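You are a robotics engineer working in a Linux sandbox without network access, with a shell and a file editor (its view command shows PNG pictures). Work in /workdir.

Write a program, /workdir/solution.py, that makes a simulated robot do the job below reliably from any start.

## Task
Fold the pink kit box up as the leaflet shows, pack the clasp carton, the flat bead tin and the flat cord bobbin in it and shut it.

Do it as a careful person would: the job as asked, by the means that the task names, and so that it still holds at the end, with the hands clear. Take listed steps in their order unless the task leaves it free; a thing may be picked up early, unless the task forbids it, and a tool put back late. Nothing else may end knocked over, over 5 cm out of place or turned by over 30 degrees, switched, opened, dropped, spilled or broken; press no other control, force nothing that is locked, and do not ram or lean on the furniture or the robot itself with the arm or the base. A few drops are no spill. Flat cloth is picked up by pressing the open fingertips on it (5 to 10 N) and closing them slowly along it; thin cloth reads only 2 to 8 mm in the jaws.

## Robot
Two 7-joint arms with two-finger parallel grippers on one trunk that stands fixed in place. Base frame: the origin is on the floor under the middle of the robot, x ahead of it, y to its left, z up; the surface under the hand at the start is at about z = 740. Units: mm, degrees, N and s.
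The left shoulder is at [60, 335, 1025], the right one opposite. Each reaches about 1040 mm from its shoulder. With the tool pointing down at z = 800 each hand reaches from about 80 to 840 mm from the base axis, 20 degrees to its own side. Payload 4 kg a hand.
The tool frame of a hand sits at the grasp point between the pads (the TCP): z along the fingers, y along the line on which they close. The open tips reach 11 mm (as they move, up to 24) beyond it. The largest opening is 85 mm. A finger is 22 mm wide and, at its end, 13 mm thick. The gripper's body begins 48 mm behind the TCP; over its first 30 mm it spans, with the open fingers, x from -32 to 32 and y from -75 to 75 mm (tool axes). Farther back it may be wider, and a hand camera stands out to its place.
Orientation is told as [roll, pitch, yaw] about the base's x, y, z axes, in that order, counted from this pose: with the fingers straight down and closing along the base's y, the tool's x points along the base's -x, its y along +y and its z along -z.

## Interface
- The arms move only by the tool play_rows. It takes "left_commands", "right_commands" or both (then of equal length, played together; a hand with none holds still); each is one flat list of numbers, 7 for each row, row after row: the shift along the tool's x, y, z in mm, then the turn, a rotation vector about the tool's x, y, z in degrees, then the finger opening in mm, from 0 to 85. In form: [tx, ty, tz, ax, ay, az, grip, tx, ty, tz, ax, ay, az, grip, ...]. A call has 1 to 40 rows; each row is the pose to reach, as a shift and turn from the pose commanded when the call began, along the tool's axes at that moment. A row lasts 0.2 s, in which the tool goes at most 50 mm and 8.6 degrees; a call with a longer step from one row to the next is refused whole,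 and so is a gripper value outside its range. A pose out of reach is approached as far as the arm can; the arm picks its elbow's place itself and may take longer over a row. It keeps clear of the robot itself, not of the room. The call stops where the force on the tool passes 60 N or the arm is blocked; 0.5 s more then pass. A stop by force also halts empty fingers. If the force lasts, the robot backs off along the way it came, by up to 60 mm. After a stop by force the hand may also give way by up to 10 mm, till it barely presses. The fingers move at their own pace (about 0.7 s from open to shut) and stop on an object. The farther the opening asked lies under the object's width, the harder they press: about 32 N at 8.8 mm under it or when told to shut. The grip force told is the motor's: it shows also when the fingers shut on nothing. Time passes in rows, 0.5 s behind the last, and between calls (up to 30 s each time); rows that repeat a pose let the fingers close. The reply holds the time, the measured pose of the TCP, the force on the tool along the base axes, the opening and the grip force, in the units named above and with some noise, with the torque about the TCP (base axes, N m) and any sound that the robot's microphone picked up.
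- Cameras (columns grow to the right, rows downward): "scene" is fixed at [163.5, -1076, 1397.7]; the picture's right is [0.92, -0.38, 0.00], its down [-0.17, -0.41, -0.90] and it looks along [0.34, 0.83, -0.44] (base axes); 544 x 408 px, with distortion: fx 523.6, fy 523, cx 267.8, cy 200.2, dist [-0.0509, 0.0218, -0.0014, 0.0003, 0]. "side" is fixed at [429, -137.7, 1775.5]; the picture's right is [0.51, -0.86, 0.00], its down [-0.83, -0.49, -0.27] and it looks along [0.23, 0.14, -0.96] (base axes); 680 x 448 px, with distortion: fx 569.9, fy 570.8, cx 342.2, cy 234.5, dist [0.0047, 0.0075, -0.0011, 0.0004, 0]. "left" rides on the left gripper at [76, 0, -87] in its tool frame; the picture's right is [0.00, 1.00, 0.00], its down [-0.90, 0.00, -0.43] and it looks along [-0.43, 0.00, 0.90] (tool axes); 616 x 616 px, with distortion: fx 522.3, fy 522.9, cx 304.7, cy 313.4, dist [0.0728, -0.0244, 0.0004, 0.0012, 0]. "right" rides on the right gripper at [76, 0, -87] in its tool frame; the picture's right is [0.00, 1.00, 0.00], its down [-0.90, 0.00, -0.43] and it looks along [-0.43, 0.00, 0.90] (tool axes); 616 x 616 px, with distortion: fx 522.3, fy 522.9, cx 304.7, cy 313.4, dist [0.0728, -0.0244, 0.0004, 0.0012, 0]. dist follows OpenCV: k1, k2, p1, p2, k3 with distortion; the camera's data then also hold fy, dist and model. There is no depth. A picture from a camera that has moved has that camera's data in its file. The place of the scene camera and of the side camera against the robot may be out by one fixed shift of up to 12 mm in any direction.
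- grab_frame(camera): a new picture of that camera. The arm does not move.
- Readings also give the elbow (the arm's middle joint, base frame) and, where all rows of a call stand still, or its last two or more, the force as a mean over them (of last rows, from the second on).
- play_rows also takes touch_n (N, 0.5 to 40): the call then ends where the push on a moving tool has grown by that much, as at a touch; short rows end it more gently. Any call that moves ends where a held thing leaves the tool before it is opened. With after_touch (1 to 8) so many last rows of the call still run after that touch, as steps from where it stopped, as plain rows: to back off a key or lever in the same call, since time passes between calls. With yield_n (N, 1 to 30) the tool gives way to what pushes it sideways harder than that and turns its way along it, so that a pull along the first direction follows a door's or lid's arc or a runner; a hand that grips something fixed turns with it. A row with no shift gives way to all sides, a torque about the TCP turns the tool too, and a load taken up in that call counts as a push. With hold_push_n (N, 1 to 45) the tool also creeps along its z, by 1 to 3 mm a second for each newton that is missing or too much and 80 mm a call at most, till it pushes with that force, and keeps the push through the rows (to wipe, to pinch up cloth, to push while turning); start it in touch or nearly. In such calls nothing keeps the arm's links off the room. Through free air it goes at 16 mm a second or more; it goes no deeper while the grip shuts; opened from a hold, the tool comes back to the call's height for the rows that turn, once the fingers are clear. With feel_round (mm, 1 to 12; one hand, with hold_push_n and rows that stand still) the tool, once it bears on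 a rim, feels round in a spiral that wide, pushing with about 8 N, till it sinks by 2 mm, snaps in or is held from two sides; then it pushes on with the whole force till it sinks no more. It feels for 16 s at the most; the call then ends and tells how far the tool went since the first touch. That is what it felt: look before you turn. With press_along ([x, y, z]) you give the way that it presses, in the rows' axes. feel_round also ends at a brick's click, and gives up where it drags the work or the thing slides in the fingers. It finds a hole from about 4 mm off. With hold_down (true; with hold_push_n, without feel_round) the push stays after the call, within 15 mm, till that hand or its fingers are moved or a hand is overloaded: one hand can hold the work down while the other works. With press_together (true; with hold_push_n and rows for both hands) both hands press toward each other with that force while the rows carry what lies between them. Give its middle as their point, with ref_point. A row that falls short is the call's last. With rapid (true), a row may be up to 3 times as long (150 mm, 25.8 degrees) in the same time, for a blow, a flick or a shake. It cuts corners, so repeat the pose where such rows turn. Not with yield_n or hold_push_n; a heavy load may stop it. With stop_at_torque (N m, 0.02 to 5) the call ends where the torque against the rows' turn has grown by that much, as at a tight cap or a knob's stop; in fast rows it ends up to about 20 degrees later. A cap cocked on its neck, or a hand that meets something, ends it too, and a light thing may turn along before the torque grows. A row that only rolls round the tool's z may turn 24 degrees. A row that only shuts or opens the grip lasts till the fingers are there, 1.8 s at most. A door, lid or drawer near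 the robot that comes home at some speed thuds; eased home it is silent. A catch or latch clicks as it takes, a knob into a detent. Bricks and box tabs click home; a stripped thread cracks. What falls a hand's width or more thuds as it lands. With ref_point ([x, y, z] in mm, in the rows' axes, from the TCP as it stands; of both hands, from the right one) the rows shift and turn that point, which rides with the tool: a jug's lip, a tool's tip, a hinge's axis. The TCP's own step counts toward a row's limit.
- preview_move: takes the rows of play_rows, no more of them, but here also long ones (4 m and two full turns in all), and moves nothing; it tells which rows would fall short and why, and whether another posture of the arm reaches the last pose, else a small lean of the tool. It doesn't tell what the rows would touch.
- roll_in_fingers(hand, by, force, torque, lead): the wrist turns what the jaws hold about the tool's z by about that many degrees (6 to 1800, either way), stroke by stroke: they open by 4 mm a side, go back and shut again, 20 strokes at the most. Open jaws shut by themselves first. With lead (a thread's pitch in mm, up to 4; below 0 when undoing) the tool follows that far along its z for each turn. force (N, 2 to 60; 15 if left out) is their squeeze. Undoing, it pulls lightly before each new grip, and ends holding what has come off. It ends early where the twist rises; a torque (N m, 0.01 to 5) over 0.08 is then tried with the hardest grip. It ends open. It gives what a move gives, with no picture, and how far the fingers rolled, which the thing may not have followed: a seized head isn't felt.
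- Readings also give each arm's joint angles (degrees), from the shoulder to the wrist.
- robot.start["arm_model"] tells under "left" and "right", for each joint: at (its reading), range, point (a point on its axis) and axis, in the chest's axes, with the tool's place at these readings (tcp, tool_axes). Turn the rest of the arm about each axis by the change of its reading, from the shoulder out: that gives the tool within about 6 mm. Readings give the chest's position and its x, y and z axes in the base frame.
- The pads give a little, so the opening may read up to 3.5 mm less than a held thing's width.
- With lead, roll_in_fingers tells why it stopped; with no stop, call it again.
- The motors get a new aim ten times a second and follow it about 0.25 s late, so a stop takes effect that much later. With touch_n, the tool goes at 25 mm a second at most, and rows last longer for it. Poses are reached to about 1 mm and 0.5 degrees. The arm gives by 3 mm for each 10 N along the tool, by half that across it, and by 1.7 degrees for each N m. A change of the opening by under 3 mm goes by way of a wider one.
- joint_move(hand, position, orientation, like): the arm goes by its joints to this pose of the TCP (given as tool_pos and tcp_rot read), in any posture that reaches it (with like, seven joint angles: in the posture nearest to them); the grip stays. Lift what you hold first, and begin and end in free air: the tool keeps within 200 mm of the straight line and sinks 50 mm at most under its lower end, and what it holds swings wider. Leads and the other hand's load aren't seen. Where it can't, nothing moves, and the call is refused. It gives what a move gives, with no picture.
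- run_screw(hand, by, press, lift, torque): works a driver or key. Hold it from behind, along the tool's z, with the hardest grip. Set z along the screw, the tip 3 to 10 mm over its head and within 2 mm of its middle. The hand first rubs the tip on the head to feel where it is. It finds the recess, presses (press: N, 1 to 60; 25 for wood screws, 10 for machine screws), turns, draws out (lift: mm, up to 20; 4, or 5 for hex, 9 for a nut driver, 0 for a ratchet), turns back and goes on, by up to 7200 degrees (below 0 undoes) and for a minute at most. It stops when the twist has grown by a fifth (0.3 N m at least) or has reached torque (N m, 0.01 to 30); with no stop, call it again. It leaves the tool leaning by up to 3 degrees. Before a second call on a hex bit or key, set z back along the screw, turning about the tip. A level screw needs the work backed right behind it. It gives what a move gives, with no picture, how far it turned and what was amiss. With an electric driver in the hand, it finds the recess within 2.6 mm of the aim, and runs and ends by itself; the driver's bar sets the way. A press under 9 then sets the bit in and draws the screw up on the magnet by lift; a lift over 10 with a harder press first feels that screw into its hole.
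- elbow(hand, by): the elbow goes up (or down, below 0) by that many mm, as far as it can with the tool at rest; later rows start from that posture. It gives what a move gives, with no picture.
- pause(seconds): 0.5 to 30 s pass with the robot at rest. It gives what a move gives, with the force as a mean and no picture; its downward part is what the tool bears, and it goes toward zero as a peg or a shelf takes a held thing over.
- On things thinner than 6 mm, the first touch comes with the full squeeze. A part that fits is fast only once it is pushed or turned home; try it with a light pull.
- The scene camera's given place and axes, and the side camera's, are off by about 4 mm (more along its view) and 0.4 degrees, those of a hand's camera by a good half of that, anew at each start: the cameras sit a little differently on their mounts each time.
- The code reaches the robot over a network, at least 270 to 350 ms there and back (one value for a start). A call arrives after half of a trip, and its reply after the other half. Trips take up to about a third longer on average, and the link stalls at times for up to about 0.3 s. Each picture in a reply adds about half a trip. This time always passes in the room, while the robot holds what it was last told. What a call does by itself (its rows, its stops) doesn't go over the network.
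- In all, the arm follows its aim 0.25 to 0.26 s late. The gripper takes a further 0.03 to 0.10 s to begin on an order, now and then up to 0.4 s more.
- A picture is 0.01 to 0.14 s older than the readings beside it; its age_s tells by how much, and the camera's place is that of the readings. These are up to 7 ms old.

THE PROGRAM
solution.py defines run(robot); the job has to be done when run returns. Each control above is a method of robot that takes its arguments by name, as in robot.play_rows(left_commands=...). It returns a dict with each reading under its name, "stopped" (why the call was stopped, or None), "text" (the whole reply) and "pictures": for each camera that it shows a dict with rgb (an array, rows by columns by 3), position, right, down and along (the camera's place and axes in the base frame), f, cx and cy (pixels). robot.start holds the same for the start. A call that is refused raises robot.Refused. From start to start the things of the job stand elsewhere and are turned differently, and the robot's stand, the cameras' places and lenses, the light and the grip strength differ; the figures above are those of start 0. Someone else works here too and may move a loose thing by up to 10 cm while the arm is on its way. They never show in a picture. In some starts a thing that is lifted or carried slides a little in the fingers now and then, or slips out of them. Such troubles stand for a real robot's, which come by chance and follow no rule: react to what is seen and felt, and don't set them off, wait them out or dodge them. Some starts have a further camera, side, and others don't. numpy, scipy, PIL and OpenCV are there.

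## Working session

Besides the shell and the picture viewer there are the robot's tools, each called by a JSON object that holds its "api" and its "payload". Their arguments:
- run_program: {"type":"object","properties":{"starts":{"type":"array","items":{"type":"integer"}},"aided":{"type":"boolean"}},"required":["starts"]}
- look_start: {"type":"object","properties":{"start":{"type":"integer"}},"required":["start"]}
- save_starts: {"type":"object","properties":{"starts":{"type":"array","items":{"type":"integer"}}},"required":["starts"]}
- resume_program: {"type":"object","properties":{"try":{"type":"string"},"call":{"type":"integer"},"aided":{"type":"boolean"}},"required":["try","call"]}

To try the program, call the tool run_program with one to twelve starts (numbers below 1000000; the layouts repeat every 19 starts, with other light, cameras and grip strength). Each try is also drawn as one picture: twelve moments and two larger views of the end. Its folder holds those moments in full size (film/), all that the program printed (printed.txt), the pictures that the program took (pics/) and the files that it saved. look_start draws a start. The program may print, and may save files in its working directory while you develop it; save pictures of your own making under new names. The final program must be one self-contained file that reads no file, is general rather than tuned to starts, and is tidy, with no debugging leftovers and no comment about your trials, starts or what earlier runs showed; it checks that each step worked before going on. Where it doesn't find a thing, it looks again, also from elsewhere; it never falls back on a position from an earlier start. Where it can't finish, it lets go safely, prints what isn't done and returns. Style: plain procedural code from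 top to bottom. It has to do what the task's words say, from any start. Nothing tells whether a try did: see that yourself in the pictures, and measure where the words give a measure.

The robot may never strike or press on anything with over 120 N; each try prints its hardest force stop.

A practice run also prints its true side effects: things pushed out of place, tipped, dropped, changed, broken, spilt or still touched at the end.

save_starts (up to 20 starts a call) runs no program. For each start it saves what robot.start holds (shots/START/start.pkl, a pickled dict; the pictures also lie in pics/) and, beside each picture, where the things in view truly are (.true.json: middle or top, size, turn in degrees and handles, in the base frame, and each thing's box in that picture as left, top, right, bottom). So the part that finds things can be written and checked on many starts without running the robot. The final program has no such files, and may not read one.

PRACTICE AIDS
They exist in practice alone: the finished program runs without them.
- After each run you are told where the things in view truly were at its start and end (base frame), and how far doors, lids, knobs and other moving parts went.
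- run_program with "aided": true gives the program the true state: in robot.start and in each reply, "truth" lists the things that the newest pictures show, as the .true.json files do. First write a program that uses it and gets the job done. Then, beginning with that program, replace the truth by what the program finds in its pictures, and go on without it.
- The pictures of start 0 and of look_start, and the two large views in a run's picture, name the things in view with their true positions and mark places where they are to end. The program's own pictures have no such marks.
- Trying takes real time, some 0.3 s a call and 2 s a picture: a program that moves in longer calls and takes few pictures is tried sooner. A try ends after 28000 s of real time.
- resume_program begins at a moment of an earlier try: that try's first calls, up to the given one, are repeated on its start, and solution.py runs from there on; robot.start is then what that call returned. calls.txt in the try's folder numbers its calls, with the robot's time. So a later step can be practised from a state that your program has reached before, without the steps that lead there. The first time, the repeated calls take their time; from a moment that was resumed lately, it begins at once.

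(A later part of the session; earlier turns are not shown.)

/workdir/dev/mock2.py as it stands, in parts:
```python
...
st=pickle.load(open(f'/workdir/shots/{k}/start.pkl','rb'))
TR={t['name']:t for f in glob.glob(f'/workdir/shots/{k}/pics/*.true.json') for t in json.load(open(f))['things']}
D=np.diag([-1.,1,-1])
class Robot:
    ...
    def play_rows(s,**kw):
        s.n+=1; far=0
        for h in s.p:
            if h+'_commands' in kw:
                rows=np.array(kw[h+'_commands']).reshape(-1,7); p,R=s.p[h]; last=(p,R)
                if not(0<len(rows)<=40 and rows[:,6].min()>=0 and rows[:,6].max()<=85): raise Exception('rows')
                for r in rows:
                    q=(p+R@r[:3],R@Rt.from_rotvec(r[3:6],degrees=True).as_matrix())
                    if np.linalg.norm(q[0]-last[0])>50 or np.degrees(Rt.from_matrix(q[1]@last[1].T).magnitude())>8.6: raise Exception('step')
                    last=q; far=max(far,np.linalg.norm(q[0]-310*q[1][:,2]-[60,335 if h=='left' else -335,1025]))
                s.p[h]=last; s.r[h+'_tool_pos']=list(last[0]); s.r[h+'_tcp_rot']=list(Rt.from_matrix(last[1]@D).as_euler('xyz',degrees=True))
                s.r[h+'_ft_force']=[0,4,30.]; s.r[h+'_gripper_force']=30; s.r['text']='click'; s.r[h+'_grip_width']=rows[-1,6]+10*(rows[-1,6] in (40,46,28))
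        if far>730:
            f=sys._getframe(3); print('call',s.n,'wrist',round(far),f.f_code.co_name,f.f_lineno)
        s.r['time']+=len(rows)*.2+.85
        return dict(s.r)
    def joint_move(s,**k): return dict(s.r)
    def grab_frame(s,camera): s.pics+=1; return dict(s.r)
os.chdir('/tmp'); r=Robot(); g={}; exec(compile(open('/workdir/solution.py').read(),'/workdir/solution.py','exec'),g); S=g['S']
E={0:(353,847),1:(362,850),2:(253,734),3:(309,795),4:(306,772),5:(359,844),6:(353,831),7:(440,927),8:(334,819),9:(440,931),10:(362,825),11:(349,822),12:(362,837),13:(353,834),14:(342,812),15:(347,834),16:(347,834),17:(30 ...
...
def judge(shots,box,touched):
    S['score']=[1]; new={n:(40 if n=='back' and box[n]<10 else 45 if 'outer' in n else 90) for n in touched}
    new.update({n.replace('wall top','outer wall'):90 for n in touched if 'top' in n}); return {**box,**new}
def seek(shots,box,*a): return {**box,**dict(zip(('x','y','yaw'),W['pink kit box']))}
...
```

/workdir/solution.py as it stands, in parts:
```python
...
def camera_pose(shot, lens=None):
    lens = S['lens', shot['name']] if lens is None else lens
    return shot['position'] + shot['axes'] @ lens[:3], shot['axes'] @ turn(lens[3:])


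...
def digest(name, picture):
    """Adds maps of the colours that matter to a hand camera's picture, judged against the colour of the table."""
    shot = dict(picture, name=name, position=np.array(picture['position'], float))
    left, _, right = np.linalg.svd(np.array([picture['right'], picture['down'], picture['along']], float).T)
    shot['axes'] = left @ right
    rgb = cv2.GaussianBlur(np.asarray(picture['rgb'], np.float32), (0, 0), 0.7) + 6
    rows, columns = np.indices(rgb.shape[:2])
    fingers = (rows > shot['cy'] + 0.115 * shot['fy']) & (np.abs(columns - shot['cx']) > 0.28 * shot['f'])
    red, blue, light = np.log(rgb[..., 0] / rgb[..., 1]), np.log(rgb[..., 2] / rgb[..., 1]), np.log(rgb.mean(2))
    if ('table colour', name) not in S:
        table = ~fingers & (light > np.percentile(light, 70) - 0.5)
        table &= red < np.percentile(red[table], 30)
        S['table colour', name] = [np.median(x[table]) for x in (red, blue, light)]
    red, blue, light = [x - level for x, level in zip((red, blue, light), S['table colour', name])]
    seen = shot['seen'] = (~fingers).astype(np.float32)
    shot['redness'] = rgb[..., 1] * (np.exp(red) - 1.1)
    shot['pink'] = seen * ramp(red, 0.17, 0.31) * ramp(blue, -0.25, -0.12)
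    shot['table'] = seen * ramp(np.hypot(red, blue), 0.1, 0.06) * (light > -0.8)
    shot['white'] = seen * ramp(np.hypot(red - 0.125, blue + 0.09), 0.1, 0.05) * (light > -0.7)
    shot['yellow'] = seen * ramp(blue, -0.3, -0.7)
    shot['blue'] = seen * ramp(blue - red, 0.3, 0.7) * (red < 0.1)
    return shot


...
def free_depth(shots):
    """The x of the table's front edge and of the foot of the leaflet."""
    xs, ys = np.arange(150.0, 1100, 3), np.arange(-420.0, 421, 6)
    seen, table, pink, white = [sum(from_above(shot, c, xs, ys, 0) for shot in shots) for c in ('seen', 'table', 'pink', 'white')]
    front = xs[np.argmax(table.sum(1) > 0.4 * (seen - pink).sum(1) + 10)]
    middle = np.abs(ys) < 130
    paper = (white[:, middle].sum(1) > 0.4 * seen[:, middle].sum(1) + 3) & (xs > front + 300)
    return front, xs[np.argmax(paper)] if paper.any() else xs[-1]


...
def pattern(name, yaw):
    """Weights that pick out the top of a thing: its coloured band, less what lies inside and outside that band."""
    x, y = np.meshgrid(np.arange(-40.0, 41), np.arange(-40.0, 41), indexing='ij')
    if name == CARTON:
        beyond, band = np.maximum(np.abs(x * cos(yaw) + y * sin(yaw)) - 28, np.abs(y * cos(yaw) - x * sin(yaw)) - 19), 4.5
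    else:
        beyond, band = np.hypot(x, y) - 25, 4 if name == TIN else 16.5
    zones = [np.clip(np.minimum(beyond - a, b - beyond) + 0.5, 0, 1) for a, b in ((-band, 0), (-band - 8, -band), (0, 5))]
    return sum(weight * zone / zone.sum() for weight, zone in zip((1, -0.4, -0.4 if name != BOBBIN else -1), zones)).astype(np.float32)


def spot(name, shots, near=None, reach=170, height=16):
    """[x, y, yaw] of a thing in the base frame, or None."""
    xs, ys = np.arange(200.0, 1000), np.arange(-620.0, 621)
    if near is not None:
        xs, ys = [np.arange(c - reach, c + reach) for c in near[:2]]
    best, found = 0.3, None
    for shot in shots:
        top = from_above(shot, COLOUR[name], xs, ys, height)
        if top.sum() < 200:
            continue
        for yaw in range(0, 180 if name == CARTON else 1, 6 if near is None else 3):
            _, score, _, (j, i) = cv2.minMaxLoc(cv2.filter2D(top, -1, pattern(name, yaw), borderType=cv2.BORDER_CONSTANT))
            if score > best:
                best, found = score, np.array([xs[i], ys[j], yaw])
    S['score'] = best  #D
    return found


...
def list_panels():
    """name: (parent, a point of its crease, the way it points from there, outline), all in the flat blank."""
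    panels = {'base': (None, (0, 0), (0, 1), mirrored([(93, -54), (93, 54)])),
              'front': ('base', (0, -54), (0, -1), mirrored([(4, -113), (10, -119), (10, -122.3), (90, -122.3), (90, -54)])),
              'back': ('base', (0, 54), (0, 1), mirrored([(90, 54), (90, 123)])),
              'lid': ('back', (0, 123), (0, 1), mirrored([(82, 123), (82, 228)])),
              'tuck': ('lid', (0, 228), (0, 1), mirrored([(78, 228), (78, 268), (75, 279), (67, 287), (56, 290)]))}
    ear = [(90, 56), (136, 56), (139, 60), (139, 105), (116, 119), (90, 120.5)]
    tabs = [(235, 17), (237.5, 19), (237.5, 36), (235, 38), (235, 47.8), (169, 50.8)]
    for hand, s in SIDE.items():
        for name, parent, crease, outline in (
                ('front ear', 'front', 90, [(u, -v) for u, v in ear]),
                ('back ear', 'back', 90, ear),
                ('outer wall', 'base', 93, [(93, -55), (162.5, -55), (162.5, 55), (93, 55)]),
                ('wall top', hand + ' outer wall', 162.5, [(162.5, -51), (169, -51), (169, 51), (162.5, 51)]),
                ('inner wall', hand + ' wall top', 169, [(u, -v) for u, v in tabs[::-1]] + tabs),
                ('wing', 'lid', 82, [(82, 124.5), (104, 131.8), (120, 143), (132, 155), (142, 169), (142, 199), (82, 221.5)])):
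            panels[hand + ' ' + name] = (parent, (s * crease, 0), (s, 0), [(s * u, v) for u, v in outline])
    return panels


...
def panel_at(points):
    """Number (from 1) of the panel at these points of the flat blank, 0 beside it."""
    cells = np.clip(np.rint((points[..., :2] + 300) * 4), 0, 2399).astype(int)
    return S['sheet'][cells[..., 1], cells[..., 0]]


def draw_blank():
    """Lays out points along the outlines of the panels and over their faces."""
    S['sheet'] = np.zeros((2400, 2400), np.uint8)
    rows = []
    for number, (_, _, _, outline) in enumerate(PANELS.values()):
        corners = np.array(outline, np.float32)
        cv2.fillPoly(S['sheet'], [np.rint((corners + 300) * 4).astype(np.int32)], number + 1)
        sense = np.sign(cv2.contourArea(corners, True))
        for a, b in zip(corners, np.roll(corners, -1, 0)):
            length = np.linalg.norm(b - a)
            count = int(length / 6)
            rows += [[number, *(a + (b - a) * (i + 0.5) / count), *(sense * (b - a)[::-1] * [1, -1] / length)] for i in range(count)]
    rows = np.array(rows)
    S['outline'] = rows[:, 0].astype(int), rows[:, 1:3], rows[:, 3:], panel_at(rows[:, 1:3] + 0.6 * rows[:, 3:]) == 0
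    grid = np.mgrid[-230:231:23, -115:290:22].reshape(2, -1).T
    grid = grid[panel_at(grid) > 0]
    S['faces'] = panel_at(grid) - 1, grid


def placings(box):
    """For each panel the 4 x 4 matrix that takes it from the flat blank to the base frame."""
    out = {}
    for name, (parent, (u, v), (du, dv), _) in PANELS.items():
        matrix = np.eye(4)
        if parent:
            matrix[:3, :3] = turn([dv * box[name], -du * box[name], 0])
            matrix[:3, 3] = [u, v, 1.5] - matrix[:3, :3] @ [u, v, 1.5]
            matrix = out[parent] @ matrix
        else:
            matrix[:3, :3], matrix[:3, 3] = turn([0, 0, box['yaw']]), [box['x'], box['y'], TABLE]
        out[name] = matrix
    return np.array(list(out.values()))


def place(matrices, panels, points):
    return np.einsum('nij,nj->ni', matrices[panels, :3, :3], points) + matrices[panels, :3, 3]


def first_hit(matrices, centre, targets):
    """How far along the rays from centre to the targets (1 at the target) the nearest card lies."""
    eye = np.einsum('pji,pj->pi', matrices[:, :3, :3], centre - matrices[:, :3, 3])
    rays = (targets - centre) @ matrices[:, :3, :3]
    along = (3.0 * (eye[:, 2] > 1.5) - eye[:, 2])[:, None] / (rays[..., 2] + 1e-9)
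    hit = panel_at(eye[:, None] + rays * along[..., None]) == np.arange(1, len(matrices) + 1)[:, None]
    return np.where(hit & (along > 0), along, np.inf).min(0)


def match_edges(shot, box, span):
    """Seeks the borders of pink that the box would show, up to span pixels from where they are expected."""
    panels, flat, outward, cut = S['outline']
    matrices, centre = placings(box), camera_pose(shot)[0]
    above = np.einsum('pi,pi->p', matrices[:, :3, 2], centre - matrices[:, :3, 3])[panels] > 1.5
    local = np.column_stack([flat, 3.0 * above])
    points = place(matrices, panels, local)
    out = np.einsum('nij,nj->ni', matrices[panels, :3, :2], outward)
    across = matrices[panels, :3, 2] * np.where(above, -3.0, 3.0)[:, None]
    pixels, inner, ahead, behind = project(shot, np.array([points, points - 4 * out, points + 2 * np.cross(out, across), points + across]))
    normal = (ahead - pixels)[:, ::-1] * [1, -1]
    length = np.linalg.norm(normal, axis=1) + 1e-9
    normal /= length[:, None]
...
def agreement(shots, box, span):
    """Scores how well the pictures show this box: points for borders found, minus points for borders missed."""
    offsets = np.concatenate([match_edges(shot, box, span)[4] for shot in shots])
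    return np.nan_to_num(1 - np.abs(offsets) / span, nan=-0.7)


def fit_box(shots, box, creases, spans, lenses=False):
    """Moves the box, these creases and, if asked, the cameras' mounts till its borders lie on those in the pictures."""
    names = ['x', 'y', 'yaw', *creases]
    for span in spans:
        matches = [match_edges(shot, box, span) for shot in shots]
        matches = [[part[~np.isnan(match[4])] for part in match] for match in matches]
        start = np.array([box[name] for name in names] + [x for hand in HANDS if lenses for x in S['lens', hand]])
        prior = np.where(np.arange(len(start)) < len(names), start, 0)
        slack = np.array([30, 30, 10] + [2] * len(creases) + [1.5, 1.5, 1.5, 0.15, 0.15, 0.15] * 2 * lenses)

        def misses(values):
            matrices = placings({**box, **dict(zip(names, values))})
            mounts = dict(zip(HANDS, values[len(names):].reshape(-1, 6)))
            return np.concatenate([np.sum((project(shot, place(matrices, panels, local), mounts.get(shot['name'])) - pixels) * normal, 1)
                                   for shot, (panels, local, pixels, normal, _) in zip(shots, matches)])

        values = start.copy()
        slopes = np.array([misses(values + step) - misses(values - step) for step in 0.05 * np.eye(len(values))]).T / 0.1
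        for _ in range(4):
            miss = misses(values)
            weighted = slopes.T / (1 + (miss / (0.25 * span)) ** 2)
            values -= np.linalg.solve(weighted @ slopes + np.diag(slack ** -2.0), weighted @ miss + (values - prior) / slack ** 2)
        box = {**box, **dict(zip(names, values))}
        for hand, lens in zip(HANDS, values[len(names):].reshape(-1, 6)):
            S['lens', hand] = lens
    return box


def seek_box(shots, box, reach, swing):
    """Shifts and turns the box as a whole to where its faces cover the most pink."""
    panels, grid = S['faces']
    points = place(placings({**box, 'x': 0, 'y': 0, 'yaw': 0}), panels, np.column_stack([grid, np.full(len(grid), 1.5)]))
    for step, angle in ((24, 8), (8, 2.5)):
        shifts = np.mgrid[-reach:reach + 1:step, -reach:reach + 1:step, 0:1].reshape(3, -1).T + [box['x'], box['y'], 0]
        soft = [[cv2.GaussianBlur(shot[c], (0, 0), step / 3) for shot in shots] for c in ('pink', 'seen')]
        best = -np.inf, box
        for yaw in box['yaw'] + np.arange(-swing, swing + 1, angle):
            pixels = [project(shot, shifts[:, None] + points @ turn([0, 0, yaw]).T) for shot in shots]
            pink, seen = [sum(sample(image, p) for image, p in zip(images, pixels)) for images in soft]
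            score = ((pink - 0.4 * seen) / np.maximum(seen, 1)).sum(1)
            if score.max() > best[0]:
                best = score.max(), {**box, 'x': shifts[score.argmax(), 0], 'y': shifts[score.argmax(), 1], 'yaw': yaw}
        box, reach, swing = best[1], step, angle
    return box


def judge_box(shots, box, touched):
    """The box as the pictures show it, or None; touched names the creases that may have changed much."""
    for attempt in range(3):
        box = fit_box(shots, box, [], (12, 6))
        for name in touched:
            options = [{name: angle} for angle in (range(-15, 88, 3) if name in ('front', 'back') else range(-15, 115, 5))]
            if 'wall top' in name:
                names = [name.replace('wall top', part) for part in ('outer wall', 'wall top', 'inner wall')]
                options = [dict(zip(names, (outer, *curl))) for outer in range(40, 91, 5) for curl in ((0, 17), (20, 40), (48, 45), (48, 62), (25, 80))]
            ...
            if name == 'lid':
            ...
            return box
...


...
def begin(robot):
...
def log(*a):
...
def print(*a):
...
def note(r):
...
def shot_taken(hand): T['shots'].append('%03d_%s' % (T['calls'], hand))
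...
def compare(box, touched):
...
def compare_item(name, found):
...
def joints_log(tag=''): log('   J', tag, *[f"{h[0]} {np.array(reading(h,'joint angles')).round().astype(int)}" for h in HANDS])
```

```bash
cd /workdir && cp -r src src_old && cp solution.py dev/sol_050_pre.py && 
sed -i "s#open('/workdir/solution.py').read()#open(os.environ.get('SOL','/workdir/solution.py')).read()#; s#S=g\['S'\]#S=g.get('state') or g.get('S', g.get('state'))#; s#        s.n+=1; far=0#        s.n+=1; far=0; H.update(repr(sorted(kw.items())).encode())#; s#^D=np.diag#import hashlib; H=hashlib.md5()\nD=np.diag#; s#'s')\$#'s',H.hexdigest()[:8])#" dev/mock2.py && tail -2 dev/mock2.py | cut -c1-200
cat > src/1_motion.py <<'E'
"""Folds the pink kit box, packs the three things in it and shuts it.

Hand poses are given in the frame of the box: u runs from its middle towards the side of the hand
that is meant, v towards the lid and w up from the table. So one path serves either hand.
Lengths are in mm, angles in degrees and forces in N. The job itself is at the end of the file.
"""
import re

import cv2
import numpy as np
from scipy.spatial.transform import Rotation

HANDS = ('left', 'right')
OTHER = {'left': 'right', 'right': 'left'}
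SIDE = {'left': -1, 'right': 1}
DOWN = np.diag([-1.0, 1.0, -1.0])
SHOULDER = np.array([60.0, 335.0, 1025.0])
TABLE = 740.0
TRIES = 4

CARTON, TIN, BOBBIN = ITEMS = 'clasp carton', 'flat bead tin', 'flat cord bobbin'
WIDTH = {CARTON: 56, TIN: 50, BOBBIN: 50}
CARTON_BREADTH = 38
COLOUR = {CARTON: 'blue', TIN: 'yellow', BOBBIN: 'white'}

# What is known of the robot and the work; begin() lists the entries.
state = {}


class Blocked(Exception):
    """A move did not go as planned; the step can be tried again."""


class Unfinished(Exception):
    """The job cannot be carried on."""


# ---------------------------------------------------------------- poses

def sin(angle):
    return np.sin(np.radians(angle))


def cos(angle):
    return np.cos(np.radians(angle))


def turn(vector):
    return Rotation.from_rotvec(np.asarray(vector, float), degrees=True).as_matrix()


def turn_vector(matrix):
    return Rotation.from_matrix(matrix).as_rotvec(degrees=True)


def tip_length(grip):
    """How far the fingertips reach beyond the TCP at this opening."""
    return float(np.interp(grip, [0, 15, 30, 45, 60, 72, 85], [23.9, 24.2, 23.7, 22.1, 19.4, 16.2, 11.1]))


def pose(u, v, w, lean_u=0, lean_v=0, cam=270, grip=0, rows=1):
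    """The point between the fingertips, the lean of the hand, the side its camera is on (0 outward,
    90 towards the lid, 180 inward, 270 towards the robot), the opening and the fewest rows to get there."""
    return [u, v, w, lean_u, lean_v, cam, grip, rows]


def shifted(q, u=0, v=0, w=0):
    return pose(q[0] + u, q[1] + v, q[2] + w, *q[3:7])


def ready(cam, grip=0):
    """A pose beside the box and above everything, from which the steps set out."""
    return pose(230, -20, 200, 0, 0, cam, grip)


def to_base(hand, q):
    """Place and axes of the TCP for a pose."""
    s = SIDE[hand]
    axes = state['axes'] @ turn([-q[4], s * q[3], 0]) @ turn([0, 0, 270 + s * (q[5] - 90)]) @ DOWN
    return state['origin'] + state['axes'] @ [s * q[0], q[1], q[2]] - axes[:, 2] * tip_length(q[6]), axes


def from_base(hand, place, axes, grip, cam_near):
    """The pose for a place and axes of the TCP."""
    s = SIDE[hand]
    local = state['axes'].T @ axes
    up = -local[:, 2]
    flat = np.hypot(up[0], up[1])
    lean = up[:2] / max(flat, 1e-9) * np.degrees(np.arctan2(flat, up[2]))
    x = turn([lean[1], -lean[0], 0]) @ local[:, 0]
    cam = cam_near + (np.degrees(np.arctan2(x[1], s * x[0])) - cam_near + 180) % 360 - 180
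    tip = state['axes'].T @ (place + axes[:, 2] * tip_length(grip) - state['origin'])
    return np.array([s * tip[0], tip[1], tip[2], s * lean[0], lean[1], cam, grip])


def in_reach(hand, q):
    place, axes = to_base(hand, q)
    wrist = place - 310 * axes[:, 2]
    return np.linalg.norm(wrist - SHOULDER * [1, -SIDE[hand], 1]) < 722


def within_reach(hand, q):
    """The pose, leant towards the robot as far as the arm needs it."""
    q = list(q)
    while q[4] > -45 and not in_reach(hand, q):
        q[4] -= 3
    return q


def set_frame(centre, yaw):
    state.update(origin=np.array([centre[0], centre[1], TABLE]), yaw=yaw, axes=turn([0, 0, yaw]))
    for hand in HANDS:
        q = state['pose', hand]
        state['pose', hand] = from_base(hand, *state['aim', hand], q[6], q[5])


def in_frame(x, y, yaw=0):
    u, v, _ = state['axes'].T @ ([x, y, TABLE] - state['origin'])
    return np.array([u, v, (yaw - state['yaw'] + 180) % 360 - 180])


# ---------------------------------------------------------------- feeling and moving

def reading(hand, name):
    return state['reply'][hand + '_' + name]


def measured(hand):
    axes = Rotation.from_euler('xyz', reading(hand, 'tcp_rot'), degrees=True).as_matrix() @ DOWN
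    return np.array(reading(hand, 'tool_pos'), float), axes


def where(hand):
    return from_base(hand, *measured(hand), reading(hand, 'grip_width'), state['pose', hand][5])


def force(hand):
    return state['axes'].T @ reading(hand, 'ft_force') * [SIDE[hand], 1, 1]


def expand(hand, path, step):
    """Cuts a path into rows; a plain number in it stands for so many rows at rest."""
    q = state['pose', hand]
    rows = []
    for point in path:
        if np.isscalar(point):
            rows += [q] * point
            continue
        goal = np.array(point[:7], float)
        count = int(point[7]) if len(point) > 7 else 1
        while True:
            part = [q + (goal - q) * i / count for i in range(count + 1)]
            places, axes = map(np.array, zip(*[to_base(hand, x) for x in part]))
            shifts = np.linalg.norm(np.diff(places, axis=0), axis=1)
            turns = np.degrees(Rotation.from_matrix(axes[1:] @ axes[:-1].transpose(0, 2, 1)).magnitude())
            excess = max(shifts.max() / step, turns.max() / 8.4)
            if excess <= 1:
                break
            count = max(count + 1, int(count * excess))
        grip = q[6]
        for x in part[1:-1]:
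            # The gripper makes a detour over changes of under 3 mm.
            if abs(x[6] - grip) >= 3.5 and abs(x[6] - goal[6]) >= 3.5:
                grip = x[6]
            x[6] = grip
        rows += part[1:]
        q = goal
    return rows


def play(rows, options):
    commands = {}
    for hand in rows:
        start, start_axes = state['aim', hand]
        flat = []
        for q in rows[hand]:
            place, axes = to_base(hand, q)
            flat += [*(start_axes.T @ (place - start)), *turn_vector(start_axes.T @ axes), q[6]]
        commands[hand + '_commands'] = [round(float(x), 3) for x in flat]
    try:
        state['reply'] = state['robot'].play_rows(**commands, **options)
    except state['robot'].Refused as refusal:
        raise Blocked(f'a move was refused: {refusal}')
    note(state['reply'])
    state['clicks'] += state['reply']['text'].count('click')
    return state['reply']


def move(paths, step=45, **options):
    """Plays the paths of one or both hands. Returns False if a touch that was asked for ended them."""
    rows = {hand: expand(hand, path, step) for hand, path in paths.items()}
    count = max(len(x) for x in rows.values())
    rows = {hand: x + [x[-1]] * (count - len(x)) for hand, x in rows.items()}
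    for first in range(0, count, 40):
        reply = play({hand: x[first:first + 40] for hand, x in rows.items()}, options)
        row = re.search(r'stopped in row (\d+)', reply['text'])
        last = min(first + (int(row.group(1)) if row else 40), count) - 1
        for hand in rows:
            state['pose', hand] = rows[hand][last]
            state['aim', hand] = to_base(hand, rows[hand][last])
        fell_short = 'out of reach' in reply['text']
        if not reply['stopped'] and not fell_short:
            continue
        # After a stop the robot counts from where the hands are, so a holding hand has to press anew.
        holder = None if state['holder'] in rows else state['holder']
        for hand in HANDS:
            q = state['pose', hand]
            state['aim', hand] = measured(hand)
            if hand != holder:
                state['pose', hand] = from_base(hand, *measured(hand), q[6], q[5])
        lost = 'left the tool' in reply['text']
        if lost and state['carrier']:
            raise Blocked('the thing slipped out of the fingers')
        if not lost and ('touch_n' not in options or fell_short):
            raise Blocked(reply['stopped'] or 'a pose was out of reach')
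        if holder:
            move({holder: [2]})
        return lost and move({hand: x[last:] for hand, x in rows.items()}, step, **options)
    return True


def hold(hand, q, newton, pull=(0, 0), above=85, feel=False):
    """Presses the fingertips down on the card at a pose, so that it stays while the other hand works."""
    q = np.array(q, float)
    if feel:
        move({hand: [shifted(q, w=above), 1]})
        move({hand: [shifted(q, w=-4)]}, touch_n=5)
        q[2] = max(q[2], where(hand)[2])
    else:
        move({hand: [shifted(q, w=above), shifted(q, w=8), shifted(q, w=2), 1]})
    q[:3] += [0.05 * newton, -0.1 * newton, -0.33 * newton]
    for _ in range(4):
        move({hand: [q, 2]}, step=6)
        error = force(hand) - [-pull[0], -pull[1], newton]
        log('    hold', force(hand))
        if np.abs(error).max() < 2.5:
            break
        q[:3] += error / [2.2, 2.2, 3.0]
    state.update(holder=hand, held_at=measured(hand)[0])
    if force(hand)[2] < 0.6 * newton:
        raise Blocked('the holding hand found nothing to press on')


def follow_holder():
    """Shifts the frame by as much as the holding hand, and the card with it, has given way."""
    now = measured(state['holder'])[0]
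    set_frame(state['origin'] + now - state['held_at'], state['yaw'])
    state['held_at'] = now


def let_go(hand, height=95):
    state['holder'] = None
    q = state['pose', hand].copy()
    q[:3] = where(hand)[:3]
    move({hand: [[*q, 2], shifted(q, w=12), shifted(q, w=30), shifted(q, w=height)]})


def withdraw():
    """Sets down what is carried, eases the fingers open and backs the hands out along their own axes."""
    carrier = state['carrier']
    state.update(holder=None, carrier=None)
    for hand in HANDS:
        try:
            q = state['pose', hand]
            if hand == carrier and reading(hand, 'grip_width') > q[6] + 4:
                if q[2] > 75:
                    q = pose(270, -10, q[2], 0, 0, *q[5:7])
                    move({hand: [q]}, step=30)
                move({hand: [shifted(q, w=2 - q[2])]}, touch_n=4)
            q = where(hand)
            if q[2] < 260:
                q[6] = np.clip(q[6] + 12, 0, 85)
                back = state['axes'].T @ measured(hand)[1][:, 2] * [-SIDE[hand], -1, -1]
                way_out = [within_reach(hand, shifted(q, *(back * far))) for far in (10, 30, 60, 100)]
                move({hand: [q, 3, *way_out]})
        except Blocked as trouble:
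            print('While backing out:', trouble)


def attempt(step, *arguments):
    """Does a step; if it is blocked, backs out of it and returns False."""
    try:
        step(*arguments)
    except Blocked as trouble:
        print('Backing out:', trouble)
        st('BLOCKED')
        withdraw()
        return False
    return True
E
cat > src/2_vision.py <<'E'


# ---------------------------------------------------------------- pictures

def camera_pose(shot, mount=None):
    """Place and axes of a camera; mount is how it sits off its given place (a shift and a turn)."""
    mount = state['mount', shot['name']] if mount is None else mount
    return shot['position'] + shot['axes'] @ mount[:3], shot['axes'] @ turn(mount[3:])


def project(shot, points, mount=None):
    """Pixels of points in the base frame."""
    centre, axes = camera_pose(shot, mount)
    local = (points - centre) @ axes
    depth = np.maximum(local[..., 2], 1.0)
    x, y = np.clip(local[..., 0] / depth, -1, 1), np.clip(local[..., 1] / depth, -1, 1)
    k1, k2, p1, p2, k3 = shot['dist']
    r = x * x + y * y
    k = 1 + r * (k1 + r * (k2 + r * k3))
    return np.stack([shot['f'] * (x * k + 2 * p1 * x * y + p2 * (r + 2 * x * x)) + shot['cx'],
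                     shot['fy'] * (y * k + p1 * (r + 2 * y * y) + 2 * p2 * x * y) + shot['cy']], -1)


def sample(image, pixels):
    flat = pixels.reshape(-1, 1, 2) if pixels.ndim < 3 else pixels
    return cv2.remap(image, flat.astype(np.float32), None, cv2.INTER_LINEAR).reshape(pixels.shape[:-1])


def ramp(value, low, high):
    return np.clip((value - low) / (high - low), 0, 1).astype(np.float32)


def digest(name, picture):
    """Adds maps of the colours that matter to a hand camera's picture, judged against the colour of the table."""
    shot = dict(picture, name=name, position=np.array(picture['position'], float))
    left, _, right = np.linalg.svd(np.array([picture['right'], picture['down'], picture['along']], float).T)
    shot['axes'] = left @ right
    rgb = cv2.GaussianBlur(np.asarray(picture['rgb'], np.float32), (0, 0), 0.7) + 6
    rows, columns = np.indices(rgb.shape[:2])
    fingers = (rows > shot['cy'] + 0.115 * shot['fy']) & (np.abs(columns - shot['cx']) > 0.28 * shot['f'])
    red, blue, light = np.log(rgb[..., 0] / rgb[..., 1]), np.log(rgb[..., 2] / rgb[..., 1]), np.log(rgb.mean(2))
    if state['table colour', name] is None:
        table = ~fingers & (light > np.percentile(light, 70) - 0.5)
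        table &= red < np.percentile(red[table], 30)
        state['table colour', name] = [np.median(x[table]) for x in (red, blue, light)]
    red, blue, light = [x - level for x, level in zip((red, blue, light), state['table colour', name])]
    seen = shot['seen'] = (~fingers).astype(np.float32)
    shot['redness'] = rgb[..., 1] * (np.exp(red) - 1.1)
    shot['pink'] = seen * ramp(red, 0.17, 0.31) * ramp(blue, -0.25, -0.12)
    shot['table'] = seen * ramp(np.hypot(red, blue), 0.1, 0.06) * (light > -0.8)
    shot['white'] = seen * ramp(np.hypot(red - 0.125, blue + 0.09), 0.1, 0.05) * (light > -0.7)
    shot['yellow'] = seen * ramp(blue, -0.3, -0.7)
    shot['blue'] = seen * ramp(blue - red, 0.3, 0.7) * (red < 0.1)
    return shot


def from_above(shot, colour, xs, ys, height):
    """A map of one colour over a level plane."""
    points = np.stack([*np.meshgrid(xs, ys, indexing='ij'), np.full((len(xs), len(ys)), TABLE + height)], -1)
    return sample(shot[colour], project(shot, points))


def free_depth(shots):
    """The x of the table's front edge and of the foot of the leaflet."""
    xs, ys = np.arange(150.0, 1100, 3), np.arange(-420.0, 421, 6)
    seen, table, pink, white = [sum(from_above(shot, colour, xs, ys, 0) for shot in shots)
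                                for colour in ('seen', 'table', 'pink', 'white')]
    front = xs[np.argmax(table.sum(1) > 0.4 * (seen - pink).sum(1) + 10)]
    middle = np.abs(ys) < 130
    paper = (white[:, middle].sum(1) > 0.4 * seen[:, middle].sum(1) + 3) & (xs > front + 300)
    return front, xs[np.argmax(paper)] if paper.any() else xs[-1]


# ---------------------------------------------------------------- seeing the three things

def pattern(name, yaw):
    """Weights that pick out the top of a thing: its coloured band, less what lies inside and outside that band."""
    x, y = np.meshgrid(np.arange(-40.0, 41), np.arange(-40.0, 41), indexing='ij')
    if name == CARTON:
        along, across = x * cos(yaw) + y * sin(yaw), y * cos(yaw) - x * sin(yaw)
        beyond = np.maximum(np.abs(along) - WIDTH[name] / 2, np.abs(across) - CARTON_BREADTH / 2)
    else:
        beyond = np.hypot(x, y) - WIDTH[name] / 2
    band, outside = {CARTON: (4.5, -0.4), TIN: (4, -0.4), BOBBIN: (16.5, -1)}[name]
    weights = 0
    for weight, start, end in ((1, -band, 0), (-0.4, -band - 8, -band), (outside, 0, 5)):
        zone = np.clip(np.minimum(beyond - start, end - beyond) + 0.5, 0, 1)
        weights += weight * zone / zone.sum()
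    return weights.astype(np.float32)


def spot(name, shots, near=None, reach=170, height=16):
    """[x, y, yaw] of a thing in the base frame, or None."""
    xs, ys = np.arange(200.0, 1000), np.arange(-620.0, 621)
    if near is not None:
        xs, ys = [np.arange(c - reach, c + reach) for c in near[:2]]
    best, found = 0.3, None
    for shot in shots:
        top = from_above(shot, COLOUR[name], xs, ys, height)
        if top.sum() < 200:
            continue
        for yaw in range(0, 180 if name == CARTON else 1, 6 if near is None else 3):
            response = cv2.filter2D(top, -1, pattern(name, yaw), borderType=cv2.BORDER_CONSTANT)
            _, score, _, (j, i) = cv2.minMaxLoc(response)
            if score > best:
                best, found = score, np.array([xs[i], ys[j], yaw])
    state['score'] = best  #D
    return found


# ---------------------------------------------------------------- seeing the box
# A box is a dict of its x, y and yaw and of the angle by which each panel is bent at its crease.

def mirrored(half):
    return half + [(-u, v) for u, v in half[::-1]]


def list_panels():
    """name: (parent, a point of its crease, the way it points from there, outline), all in the flat blank."""
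    front = [(4, -113), (10, -119), (10, -122.3), (90, -122.3), (90, -54)]
    tuck = [(78, 228), (78, 268), (75, 279), (67, 287), (56, 290)]
    ear = [(90, 56), (136, 56), (139, 60), (139, 105), (116, 119), (90, 120.5)]
    tabs = [(235, 17), (237.5, 19), (237.5, 36), (235, 38), (235, 47.8), (169, 50.8)]
    wing = [(82, 124.5), (104, 131.8), (120, 143), (132, 155), (142, 169), (142, 199), (82, 221.5)]
    panels = {'base': (None, (0, 0), (0, 1), mirrored([(93, -54), (93, 54)])),
              'front': ('base', (0, -54), (0, -1), mirrored(front)),
              'back': ('base', (0, 54), (0, 1), mirrored([(90, 54), (90, 123)])),
              'lid': ('back', (0, 123), (0, 1), mirrored([(82, 123), (82, 228)])),
              'tuck': ('lid', (0, 228), (0, 1), mirrored(tuck))}
    for hand, s in SIDE.items():
        for name, parent, crease, outline in (
                ('front ear', 'front', 90, [(u, -v) for u, v in ear]),
                ('back ear', 'back', 90, ear),
                ('outer wall', 'base', 93, [(93, -55), (162.5, -55), (162.5, 55), (93, 55)]),
                ('wall top', hand + ' outer wall', 162.5, [(162.5, -51), (169, -51), (169, 51), (162.5, 51)]),
                ('inner wall', hand + ' wall top', 169, [(u, -v) for u, v in tabs[::-1]] + tabs),
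                ('wing', 'lid', 82, wing)):
            panels[hand + ' ' + name] = (parent, (s * crease, 0), (s, 0), [(s * u, v) for u, v in outline])
    return panels


PANELS = list_panels()
CREASES = list(PANELS)[1:]


def panel_at(points):
    """Number (from 1) of the panel at these points of the flat blank, 0 beside it."""
    cells = np.clip(np.rint((points[..., :2] + 300) * 4), 0, 2399).astype(int)
    return state['sheet'][cells[..., 1], cells[..., 0]]


def draw_blank():
    """Lays out points along the outlines of the panels and over their faces."""
    state['sheet'] = np.zeros((2400, 2400), np.uint8)
    rows = []
    for number, (_, _, _, outline) in enumerate(PANELS.values()):
        corners = np.array(outline, np.float32)
        cv2.fillPoly(state['sheet'], [np.rint((corners + 300) * 4).astype(np.int32)], number + 1)
        sense = np.sign(cv2.contourArea(corners, True))
        for a, b in zip(corners, np.roll(corners, -1, 0)):
            length = np.linalg.norm(b - a)
            count = int(length / 6)
            outward = sense * (b - a)[::-1] * [1, -1] / length
            rows += [[number, *(a + (b - a) * (i + 0.5) / count), *outward] for i in range(count)]
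    panels, points, outward = np.split(np.array(rows), [1, 3], 1)
    state['outline'] = panels[:, 0].astype(int), points, outward, panel_at(points + 0.6 * outward) == 0
    grid = np.mgrid[-230:231:23, -115:290:22].reshape(2, -1).T
    grid = grid[panel_at(grid) > 0]
    state['faces'] = panel_at(grid) - 1, grid


def placings(box):
    """For each panel the 4 x 4 matrix that takes it from the flat blank to the base frame."""
    out = {}
    for name, (parent, (u, v), (du, dv), _) in PANELS.items():
        matrix = np.eye(4)
        if parent:
            matrix[:3, :3] = turn([dv * box[name], -du * box[name], 0])
            matrix[:3, 3] = [u, v, 1.5] - matrix[:3, :3] @ [u, v, 1.5]
            matrix = out[parent] @ matrix
        else:
            matrix[:3, :3], matrix[:3, 3] = turn([0, 0, box['yaw']]), [box['x'], box['y'], TABLE]
        out[name] = matrix
    return np.array(list(out.values()))


def placed(matrices, panels, points):
    return np.einsum('nij,nj->ni', matrices[panels, :3, :3], points) + matrices[panels, :3, 3]


def first_hit(matrices, centre, targets):
    """How far along the rays from centre to the targets (1 at the target) the nearest card lies."""
    eye = np.einsum('pji,pj->pi', matrices[:, :3, :3], centre - matrices[:, :3, 3])
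    rays = (targets - centre) @ matrices[:, :3, :3]
    along = (3.0 * (eye[:, 2] > 1.5) - eye[:, 2])[:, None] / (rays[..., 2] + 1e-9)
    hit = panel_at(eye[:, None] + rays * along[..., None]) == np.arange(1, len(matrices) + 1)[:, None]
    return np.where(hit & (along > 0), along, np.inf).min(0)


def visible_edges(shot, box):
    """The points of the outline at which pink should end in a picture: panel, point on it, pixel and way out."""
    panels, flat, outward, cut = state['outline']
    matrices, centre = placings(box), camera_pose(shot)[0]
    above = np.einsum('pi,pi->p', matrices[:, :3, 2], centre - matrices[:, :3, 3])[panels] > 1.5
    local = np.column_stack([flat, 3.0 * above])
    points = placed(matrices, panels, local)
    out = np.einsum('nij,nj->ni', matrices[panels, :3, :2], outward)
    across = matrices[panels, :3, 2] * np.where(above, -3.0, 3.0)[:, None]
    along = np.cross(out, across)
    neighbours = np.array([points, points - 4 * out, points + 2 * along, points + across])
    pixels, inner, ahead, behind = project(shot, neighbours)
    normal = (ahead - pixels)[:, ::-1] * [1, -1]
    length = np.linalg.norm(normal, axis=1) + 1e-9
    normal /= length[:, None]
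    width = np.sum((pixels - inner) * normal, 1)
    normal *= np.sign(width)[:, None]
    aside = np.cross(points - centre, along)
    aside *= (np.sign(np.sum(aside * out, 1)) / (np.linalg.norm(aside, axis=1) + 1e-9))[:, None]
    front, beside = first_hit(matrices, centre, np.vstack([points - 1.5 * aside, points + 2 * aside])).reshape(2, -1)
    pale_rim = cut & (np.sum((behind - pixels) * normal, 1) > 2) & (beside > 1)
    use = (np.abs(width) > 1) & (length > 2) & (np.abs(front - 1) < 0.03) & (pale_rim | np.isinf(beside))
    for offset in (5, -5):
        use &= sample(shot['seen'], pixels + offset * normal) > 0.99
    return panels[use], local[use], pixels[use], normal[use]


def match_edges(shot, box, span):
    """Seeks the borders of pink up to span pixels from where they should be; the offset is NaN where there is none."""
    panels, local, pixels, normal = visible_edges(shot, box)
    if not len(panels):
        return panels, local, pixels, normal, np.zeros(0)
    steps = np.arange(-span - 2, span + 2.1, 0.5)
    lines = pixels[:, None] + steps[:, None] * normal[:, None]
    pink, redness, seen = [sample(shot[colour], lines) for colour in ('pink', 'redness', 'seen')]
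    fall = redness[:, 2:-6] - redness[:, 6:-2]
    good = (pink[:, :-8] > 0.6) & (np.minimum(pink[:, 6:-2], pink[:, 8:]) < 0.5) & (fall > 3) & (seen[:, 8:] > 0.99)
    merit = good * fall / (1 + (steps[4:-4] / span) ** 2 * 2)
    offset = np.where(good.any(1), steps[4:-4][merit.argmax(1)], np.nan)
    return panels, local, pixels + np.nan_to_num(offset)[:, None] * normal, normal, offset


def agreement(shots, box, span):
    """Scores how well the pictures show this box: points for borders found, minus points for borders missed."""
    offsets = np.concatenate([match_edges(shot, box, span)[4] for shot in shots])
    return np.nan_to_num(1 - np.abs(offsets) / span, nan=-0.7)


def misses(values, names, box, shots, matches):
    """By how many pixels the borders miss their matches with these values for the names and for the mounts."""
    matrices = placings({**box, **dict(zip(names, values))})
    mounts = dict(zip(HANDS, values[len(names):].reshape(-1, 6)))
    parts = []
    for shot, (panels, local, pixels, normal, _) in zip(shots, matches):
        expected = project(shot, placed(matrices, panels, local), mounts.get(shot['name']))
        parts.append(np.sum((expected - pixels) * normal, 1))
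    return np.concatenate(parts)


def fit_box(shots, box, creases, spans, mounts=False):
    """Moves the box, these creases and, if asked, the cameras' mounts till its borders lie on those in the pictures."""
    names = ['x', 'y', 'yaw', *creases]
    slack = np.array([30, 30, 10] + [2] * len(creases) + [1.5, 1.5, 1.5, 0.15, 0.15, 0.15] * 2 * mounts)
    for span in spans:
        matches = [match_edges(shot, box, span) for shot in shots]
        problem = names, box, shots, [[part[~np.isnan(match[4])] for part in match] for match in matches]
        values = np.array([box[name] for name in names] + [x for hand in HANDS if mounts for x in state['mount', hand]])
        prior = np.where(np.arange(len(values)) < len(names), values, 0)
        slopes = np.array([misses(values + step, *problem) - misses(values - step, *problem)
                           for step in 0.05 * np.eye(len(values))]).T / 0.1
        for _ in range(4):
            miss = misses(values, *problem)
            weighted = slopes.T / (1 + (miss / (0.25 * span)) ** 2)
            gradient = weighted @ miss + (values - prior) / slack ** 2
            values = values - np.linalg.solve(weighted @ slopes + np.diag(slack ** -2.0), gradient)
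        box = {**box, **dict(zip(names, values))}
        for hand, mount in zip(HANDS, values[len(names):].reshape(-1, 6)):
            state['mount', hand] = mount
    return box


def seek_box(shots, box, reach, swing):
    """Shifts and turns the box as a whole to where its faces cover the most pink."""
    panels, grid = state['faces']
    grid = np.column_stack([grid, np.full(len(grid), 1.5)])
    points = placed(placings({**box, 'x': 0, 'y': 0, 'yaw': 0}), panels, grid)
    for step, angle in ((24, 8), (8, 2.5)):
        shifts = np.mgrid[-reach:reach + 1:step, -reach:reach + 1:step, 0:1].reshape(3, -1).T + [box['x'], box['y'], 0]
        soft = [[cv2.GaussianBlur(shot[colour], (0, 0), step / 3) for shot in shots] for colour in ('pink', 'seen')]
        best = -np.inf, box
        for yaw in box['yaw'] + np.arange(-swing, swing + 1, angle):
            pixels = [project(shot, shifts[:, None] + points @ turn([0, 0, yaw]).T) for shot in shots]
            pink, seen = [sum(sample(image, p) for image, p in zip(images, pixels)) for images in soft]
            score = ((pink - 0.4 * seen) / np.maximum(seen, 1)).sum(1)
            if score.max() > best[0]:
                x, y, _ = shifts[score.argmax()]
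                best = score.max(), {**box, 'x': x, 'y': y, 'yaw': yaw}
        box, reach, swing = best[1], step, angle
    return box


def likely_bends(name):
    """The ways in which a crease, with those that go with it, may stand after it has been worked."""
    if 'wall top' in name:
        names = [name.replace('wall top', part) for part in ('outer wall', 'wall top', 'inner wall')]
        curls = (0, 17), (20, 40), (48, 45), (48, 62), (25, 80)
        bends = [(outer, *curl) for outer in range(40, 91, 5) for curl in curls] + [(90, 88, 92)]
        return [dict(zip(names, bend)) for bend in bends]
    if name == 'lid':
        return [{'lid': lid, 'tuck': tuck} for lid in range(1, 97, 5) for tuck in (10, 50, 90)]
    return [{name: angle} for angle in (range(-15, 88, 3) if name in ('front', 'back') else range(-15, 115, 5))]


def judge_box(shots, box, touched):
    """The box as the pictures show it, or None; touched names the creases that may have changed much."""
    for _ in range(3):
        box = fit_box(shots, box, [], (12, 6))
        for name in touched:
            options = [box] + [{**box, **bend} for bend in likely_bends(name)]
            box = max(options, key=lambda option: agreement(shots, option, 6).sum())
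        box = fit_box(shots, box, [name for name in CREASES if name not in state['settled']], (10, 6, 4, 3))
        box.update({name: min(box[name], most) for name, most in (('front', 92), ('back', 92), ('lid', 97))})
        score = agreement(shots, box, 4)
        state['score'] = score  #D
        if len(score) > 60 and score.mean() > 0.5:
            return box
        box = seek_box(shots, box, 120, 40)
    return None


def judge_blank(shots, box, reach):
    """The flat box as the pictures show it, up to reach from the given one, or None."""
    box = fit_box(shots, seek_box(shots, box, reach, 180), [], (14, 7, 4))
    score = agreement(shots, box, 6)
    state['score'] = score  #D
    compare(box, ['blank'])  #D
    return box if len(score) > 60 and score.mean() > 0.3 else None
E
cat > src/3_look.py <<'E'


# ---------------------------------------------------------------- looking

SURVEY = [pose(230, -100, 320, 0, 14, 270, 85), pose(140, 0, 380, 0, 0, 270, 85), pose(280, 70, 380, 0, 0, 270, 85)]
FROM_FRONT = pose(140, -50, 270, 0, 0, 270, 85)
FROM_ABOVE = pose(170, 0, 270, 0, 0, 0, 85)
FROM_ASIDE = pose(230, 0, 220, 45, 0, 180, 85)
FROM_CORNER = pose(190, -12, 295, 9, -17, 0, 85)
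FROM_LOW = pose(250, 0, 150, 72, 0, 180, 85)
SECOND_SURVEY = [FROM_FRONT, pose(300, -60, 270, 0, 0, 270, 85), pose(330, 60, 270, 0, 0, 180, 85)]
INTO_BOX = pose(0, -45, 205, 0, 0, 270, 85)
OUT_OF_THE_WAY = pose(240, -20, 260, 0, 0, 270, 85)


def photograph(hand):
    shot = digest(hand, state['robot'].grab_frame(camera=hand)['pictures'][hand])
    shot_taken(hand)  #D
    return shot


def unwind(hand):
    """Turning the hand round near the shoulder winds the arm up by and by; this brings its posture back."""
    joints = reading(hand, 'joint angles')
    if abs(joints[0]) < 70 and -110 < joints[2] < 20:
        return
    q = pose(220, 0, 340, 0, 0, 135, 85)
    move({hand: [q]})
    place, axes = to_base(hand, q)
    angles = Rotation.from_matrix(axes @ DOWN).as_euler('xyz', degrees=True)
    try:
        state['reply'] = state['robot'].joint_move(hand=hand, position=place.tolist(), orientation=angles.tolist(),
                                                   like=[0, 30, -45, 65, 20, 95, 0])
        note(state['reply'])
        joints_log('unwound')  #D
    except state['robot'].Refused as refusal:
        print('The arm keeps its posture:', refusal)
    state['aim', hand] = measured(hand)


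def go_up_to(q, hands):
    """Lifts the hands clear, the outer one first, each to its own side, and takes them to a pose."""
    paths = {}
    for hand in sorted(hands, key=lambda hand: -state['pose', hand][0]):
        now = state['pose', hand].copy()
        way_across = [pose(170, -30, 240, 0, 0, *now[5:7])] if now[0] < min(100, q[0] - 50) else []
        if now[2] < 200 or way_across:
            now[2], now[3:5] = max(now[2], 200), now[3:5] / 2
            move({hand: [within_reach(hand, now), *way_across]})
        paths[hand] = [q, 2]
        if abs(now[5] - q[5]) > 100:
            # The cameras swing round, so the hands keep well apart.
            halfway = (state['pose', hand] + q[:7]) / 2
            paths[hand].insert(0, [max(halfway[0], 210), *halfway[1:]])
    move(paths)


def stand_by():
    attempt(go_up_to, OUT_OF_THE_WAY, HANDS)
    for hand in HANDS:
        attempt(unwind, hand)


def view(q, hands=HANDS):
    """Takes the hands to a viewpoint, or as near to it as they get, and returns their pictures."""
    if not attempt(go_up_to, q, hands):
        for hand in hands:
            attempt(unwind, hand)
            attempt(go_up_to, q, [hand])
    for hand in hands:
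        # The pose that the robot counts from is known only by adding up moves: pull it towards the readings.
        (place, axes), (real, real_axes) = state['aim', hand], measured(hand)
        state['aim', hand] = (place + real) / 2, turn(turn_vector(real_axes @ axes.T) / 2) @ axes
    joints_log()  #D
    return [photograph(hand) for hand in hands]


def survey(viewpoints):
    shots = [shot for q in viewpoints for shot in view(q)]
    stand_by()
    return shots


def take_box(box):
    state['box'] = box
    set_frame([box['x'], box['y']], box['yaw'])


def look(touched=()):
    """Finds where the box stands and how its creases are bent, from further viewpoints if need be."""
    shots = view(FROM_LOW) if 'lid' in touched else []
    shots += view(FROM_ABOVE)
    for q in (FROM_FRONT, FROM_CORNER, SURVEY[1]):
        shots += view(q)
        box = judge_box(shots, state['box'], touched)
        box = compare(box, touched)  #D
        if box:
            take_box(box)
            stand_by()
            return
    raise Unfinished('the box could not be made out')


def find_items(names, shots):
    """Finds things anywhere on the table, with a second round of pictures if need be."""
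    for name in names:
        found = spot(name, shots)
        if found is None:
            shots = shots + survey(SECOND_SURVEY)
            found = spot(name, shots)
        compare_item(name, found)  #D
        if found is None:
            raise Unfinished(f'the {name} was not found')
        state['item', name] = found


def achieve(creases, least, step, hand):
    """Does a step and looks, again and again, till these creases are bent by at least that angle."""
    for tries in range(TRIES + 1):
        if min(state['box'][name] for name in creases) >= least:
            return
        if tries < TRIES:
            attempt(step, hand)
            look(creases)
    raise Unfinished(f"the {' and the '.join(creases)} would not stay folded")
E
```

```text
g.update(digest=lambda *a:{},spot=spot,judge_box=judge,seek_box=seek,fit_box=lambda s,b,*a:b,agreement=lambda *a:np.ones(100),free_depth=lambda s:E[int(k)],pick=pick,set_down=sd,drag=drag)
g['run'](r); print(k,'ok',r.n,'calls',r.pics,'pics',round(r.r['time']),'s',H.hexdigest()[:8])
```

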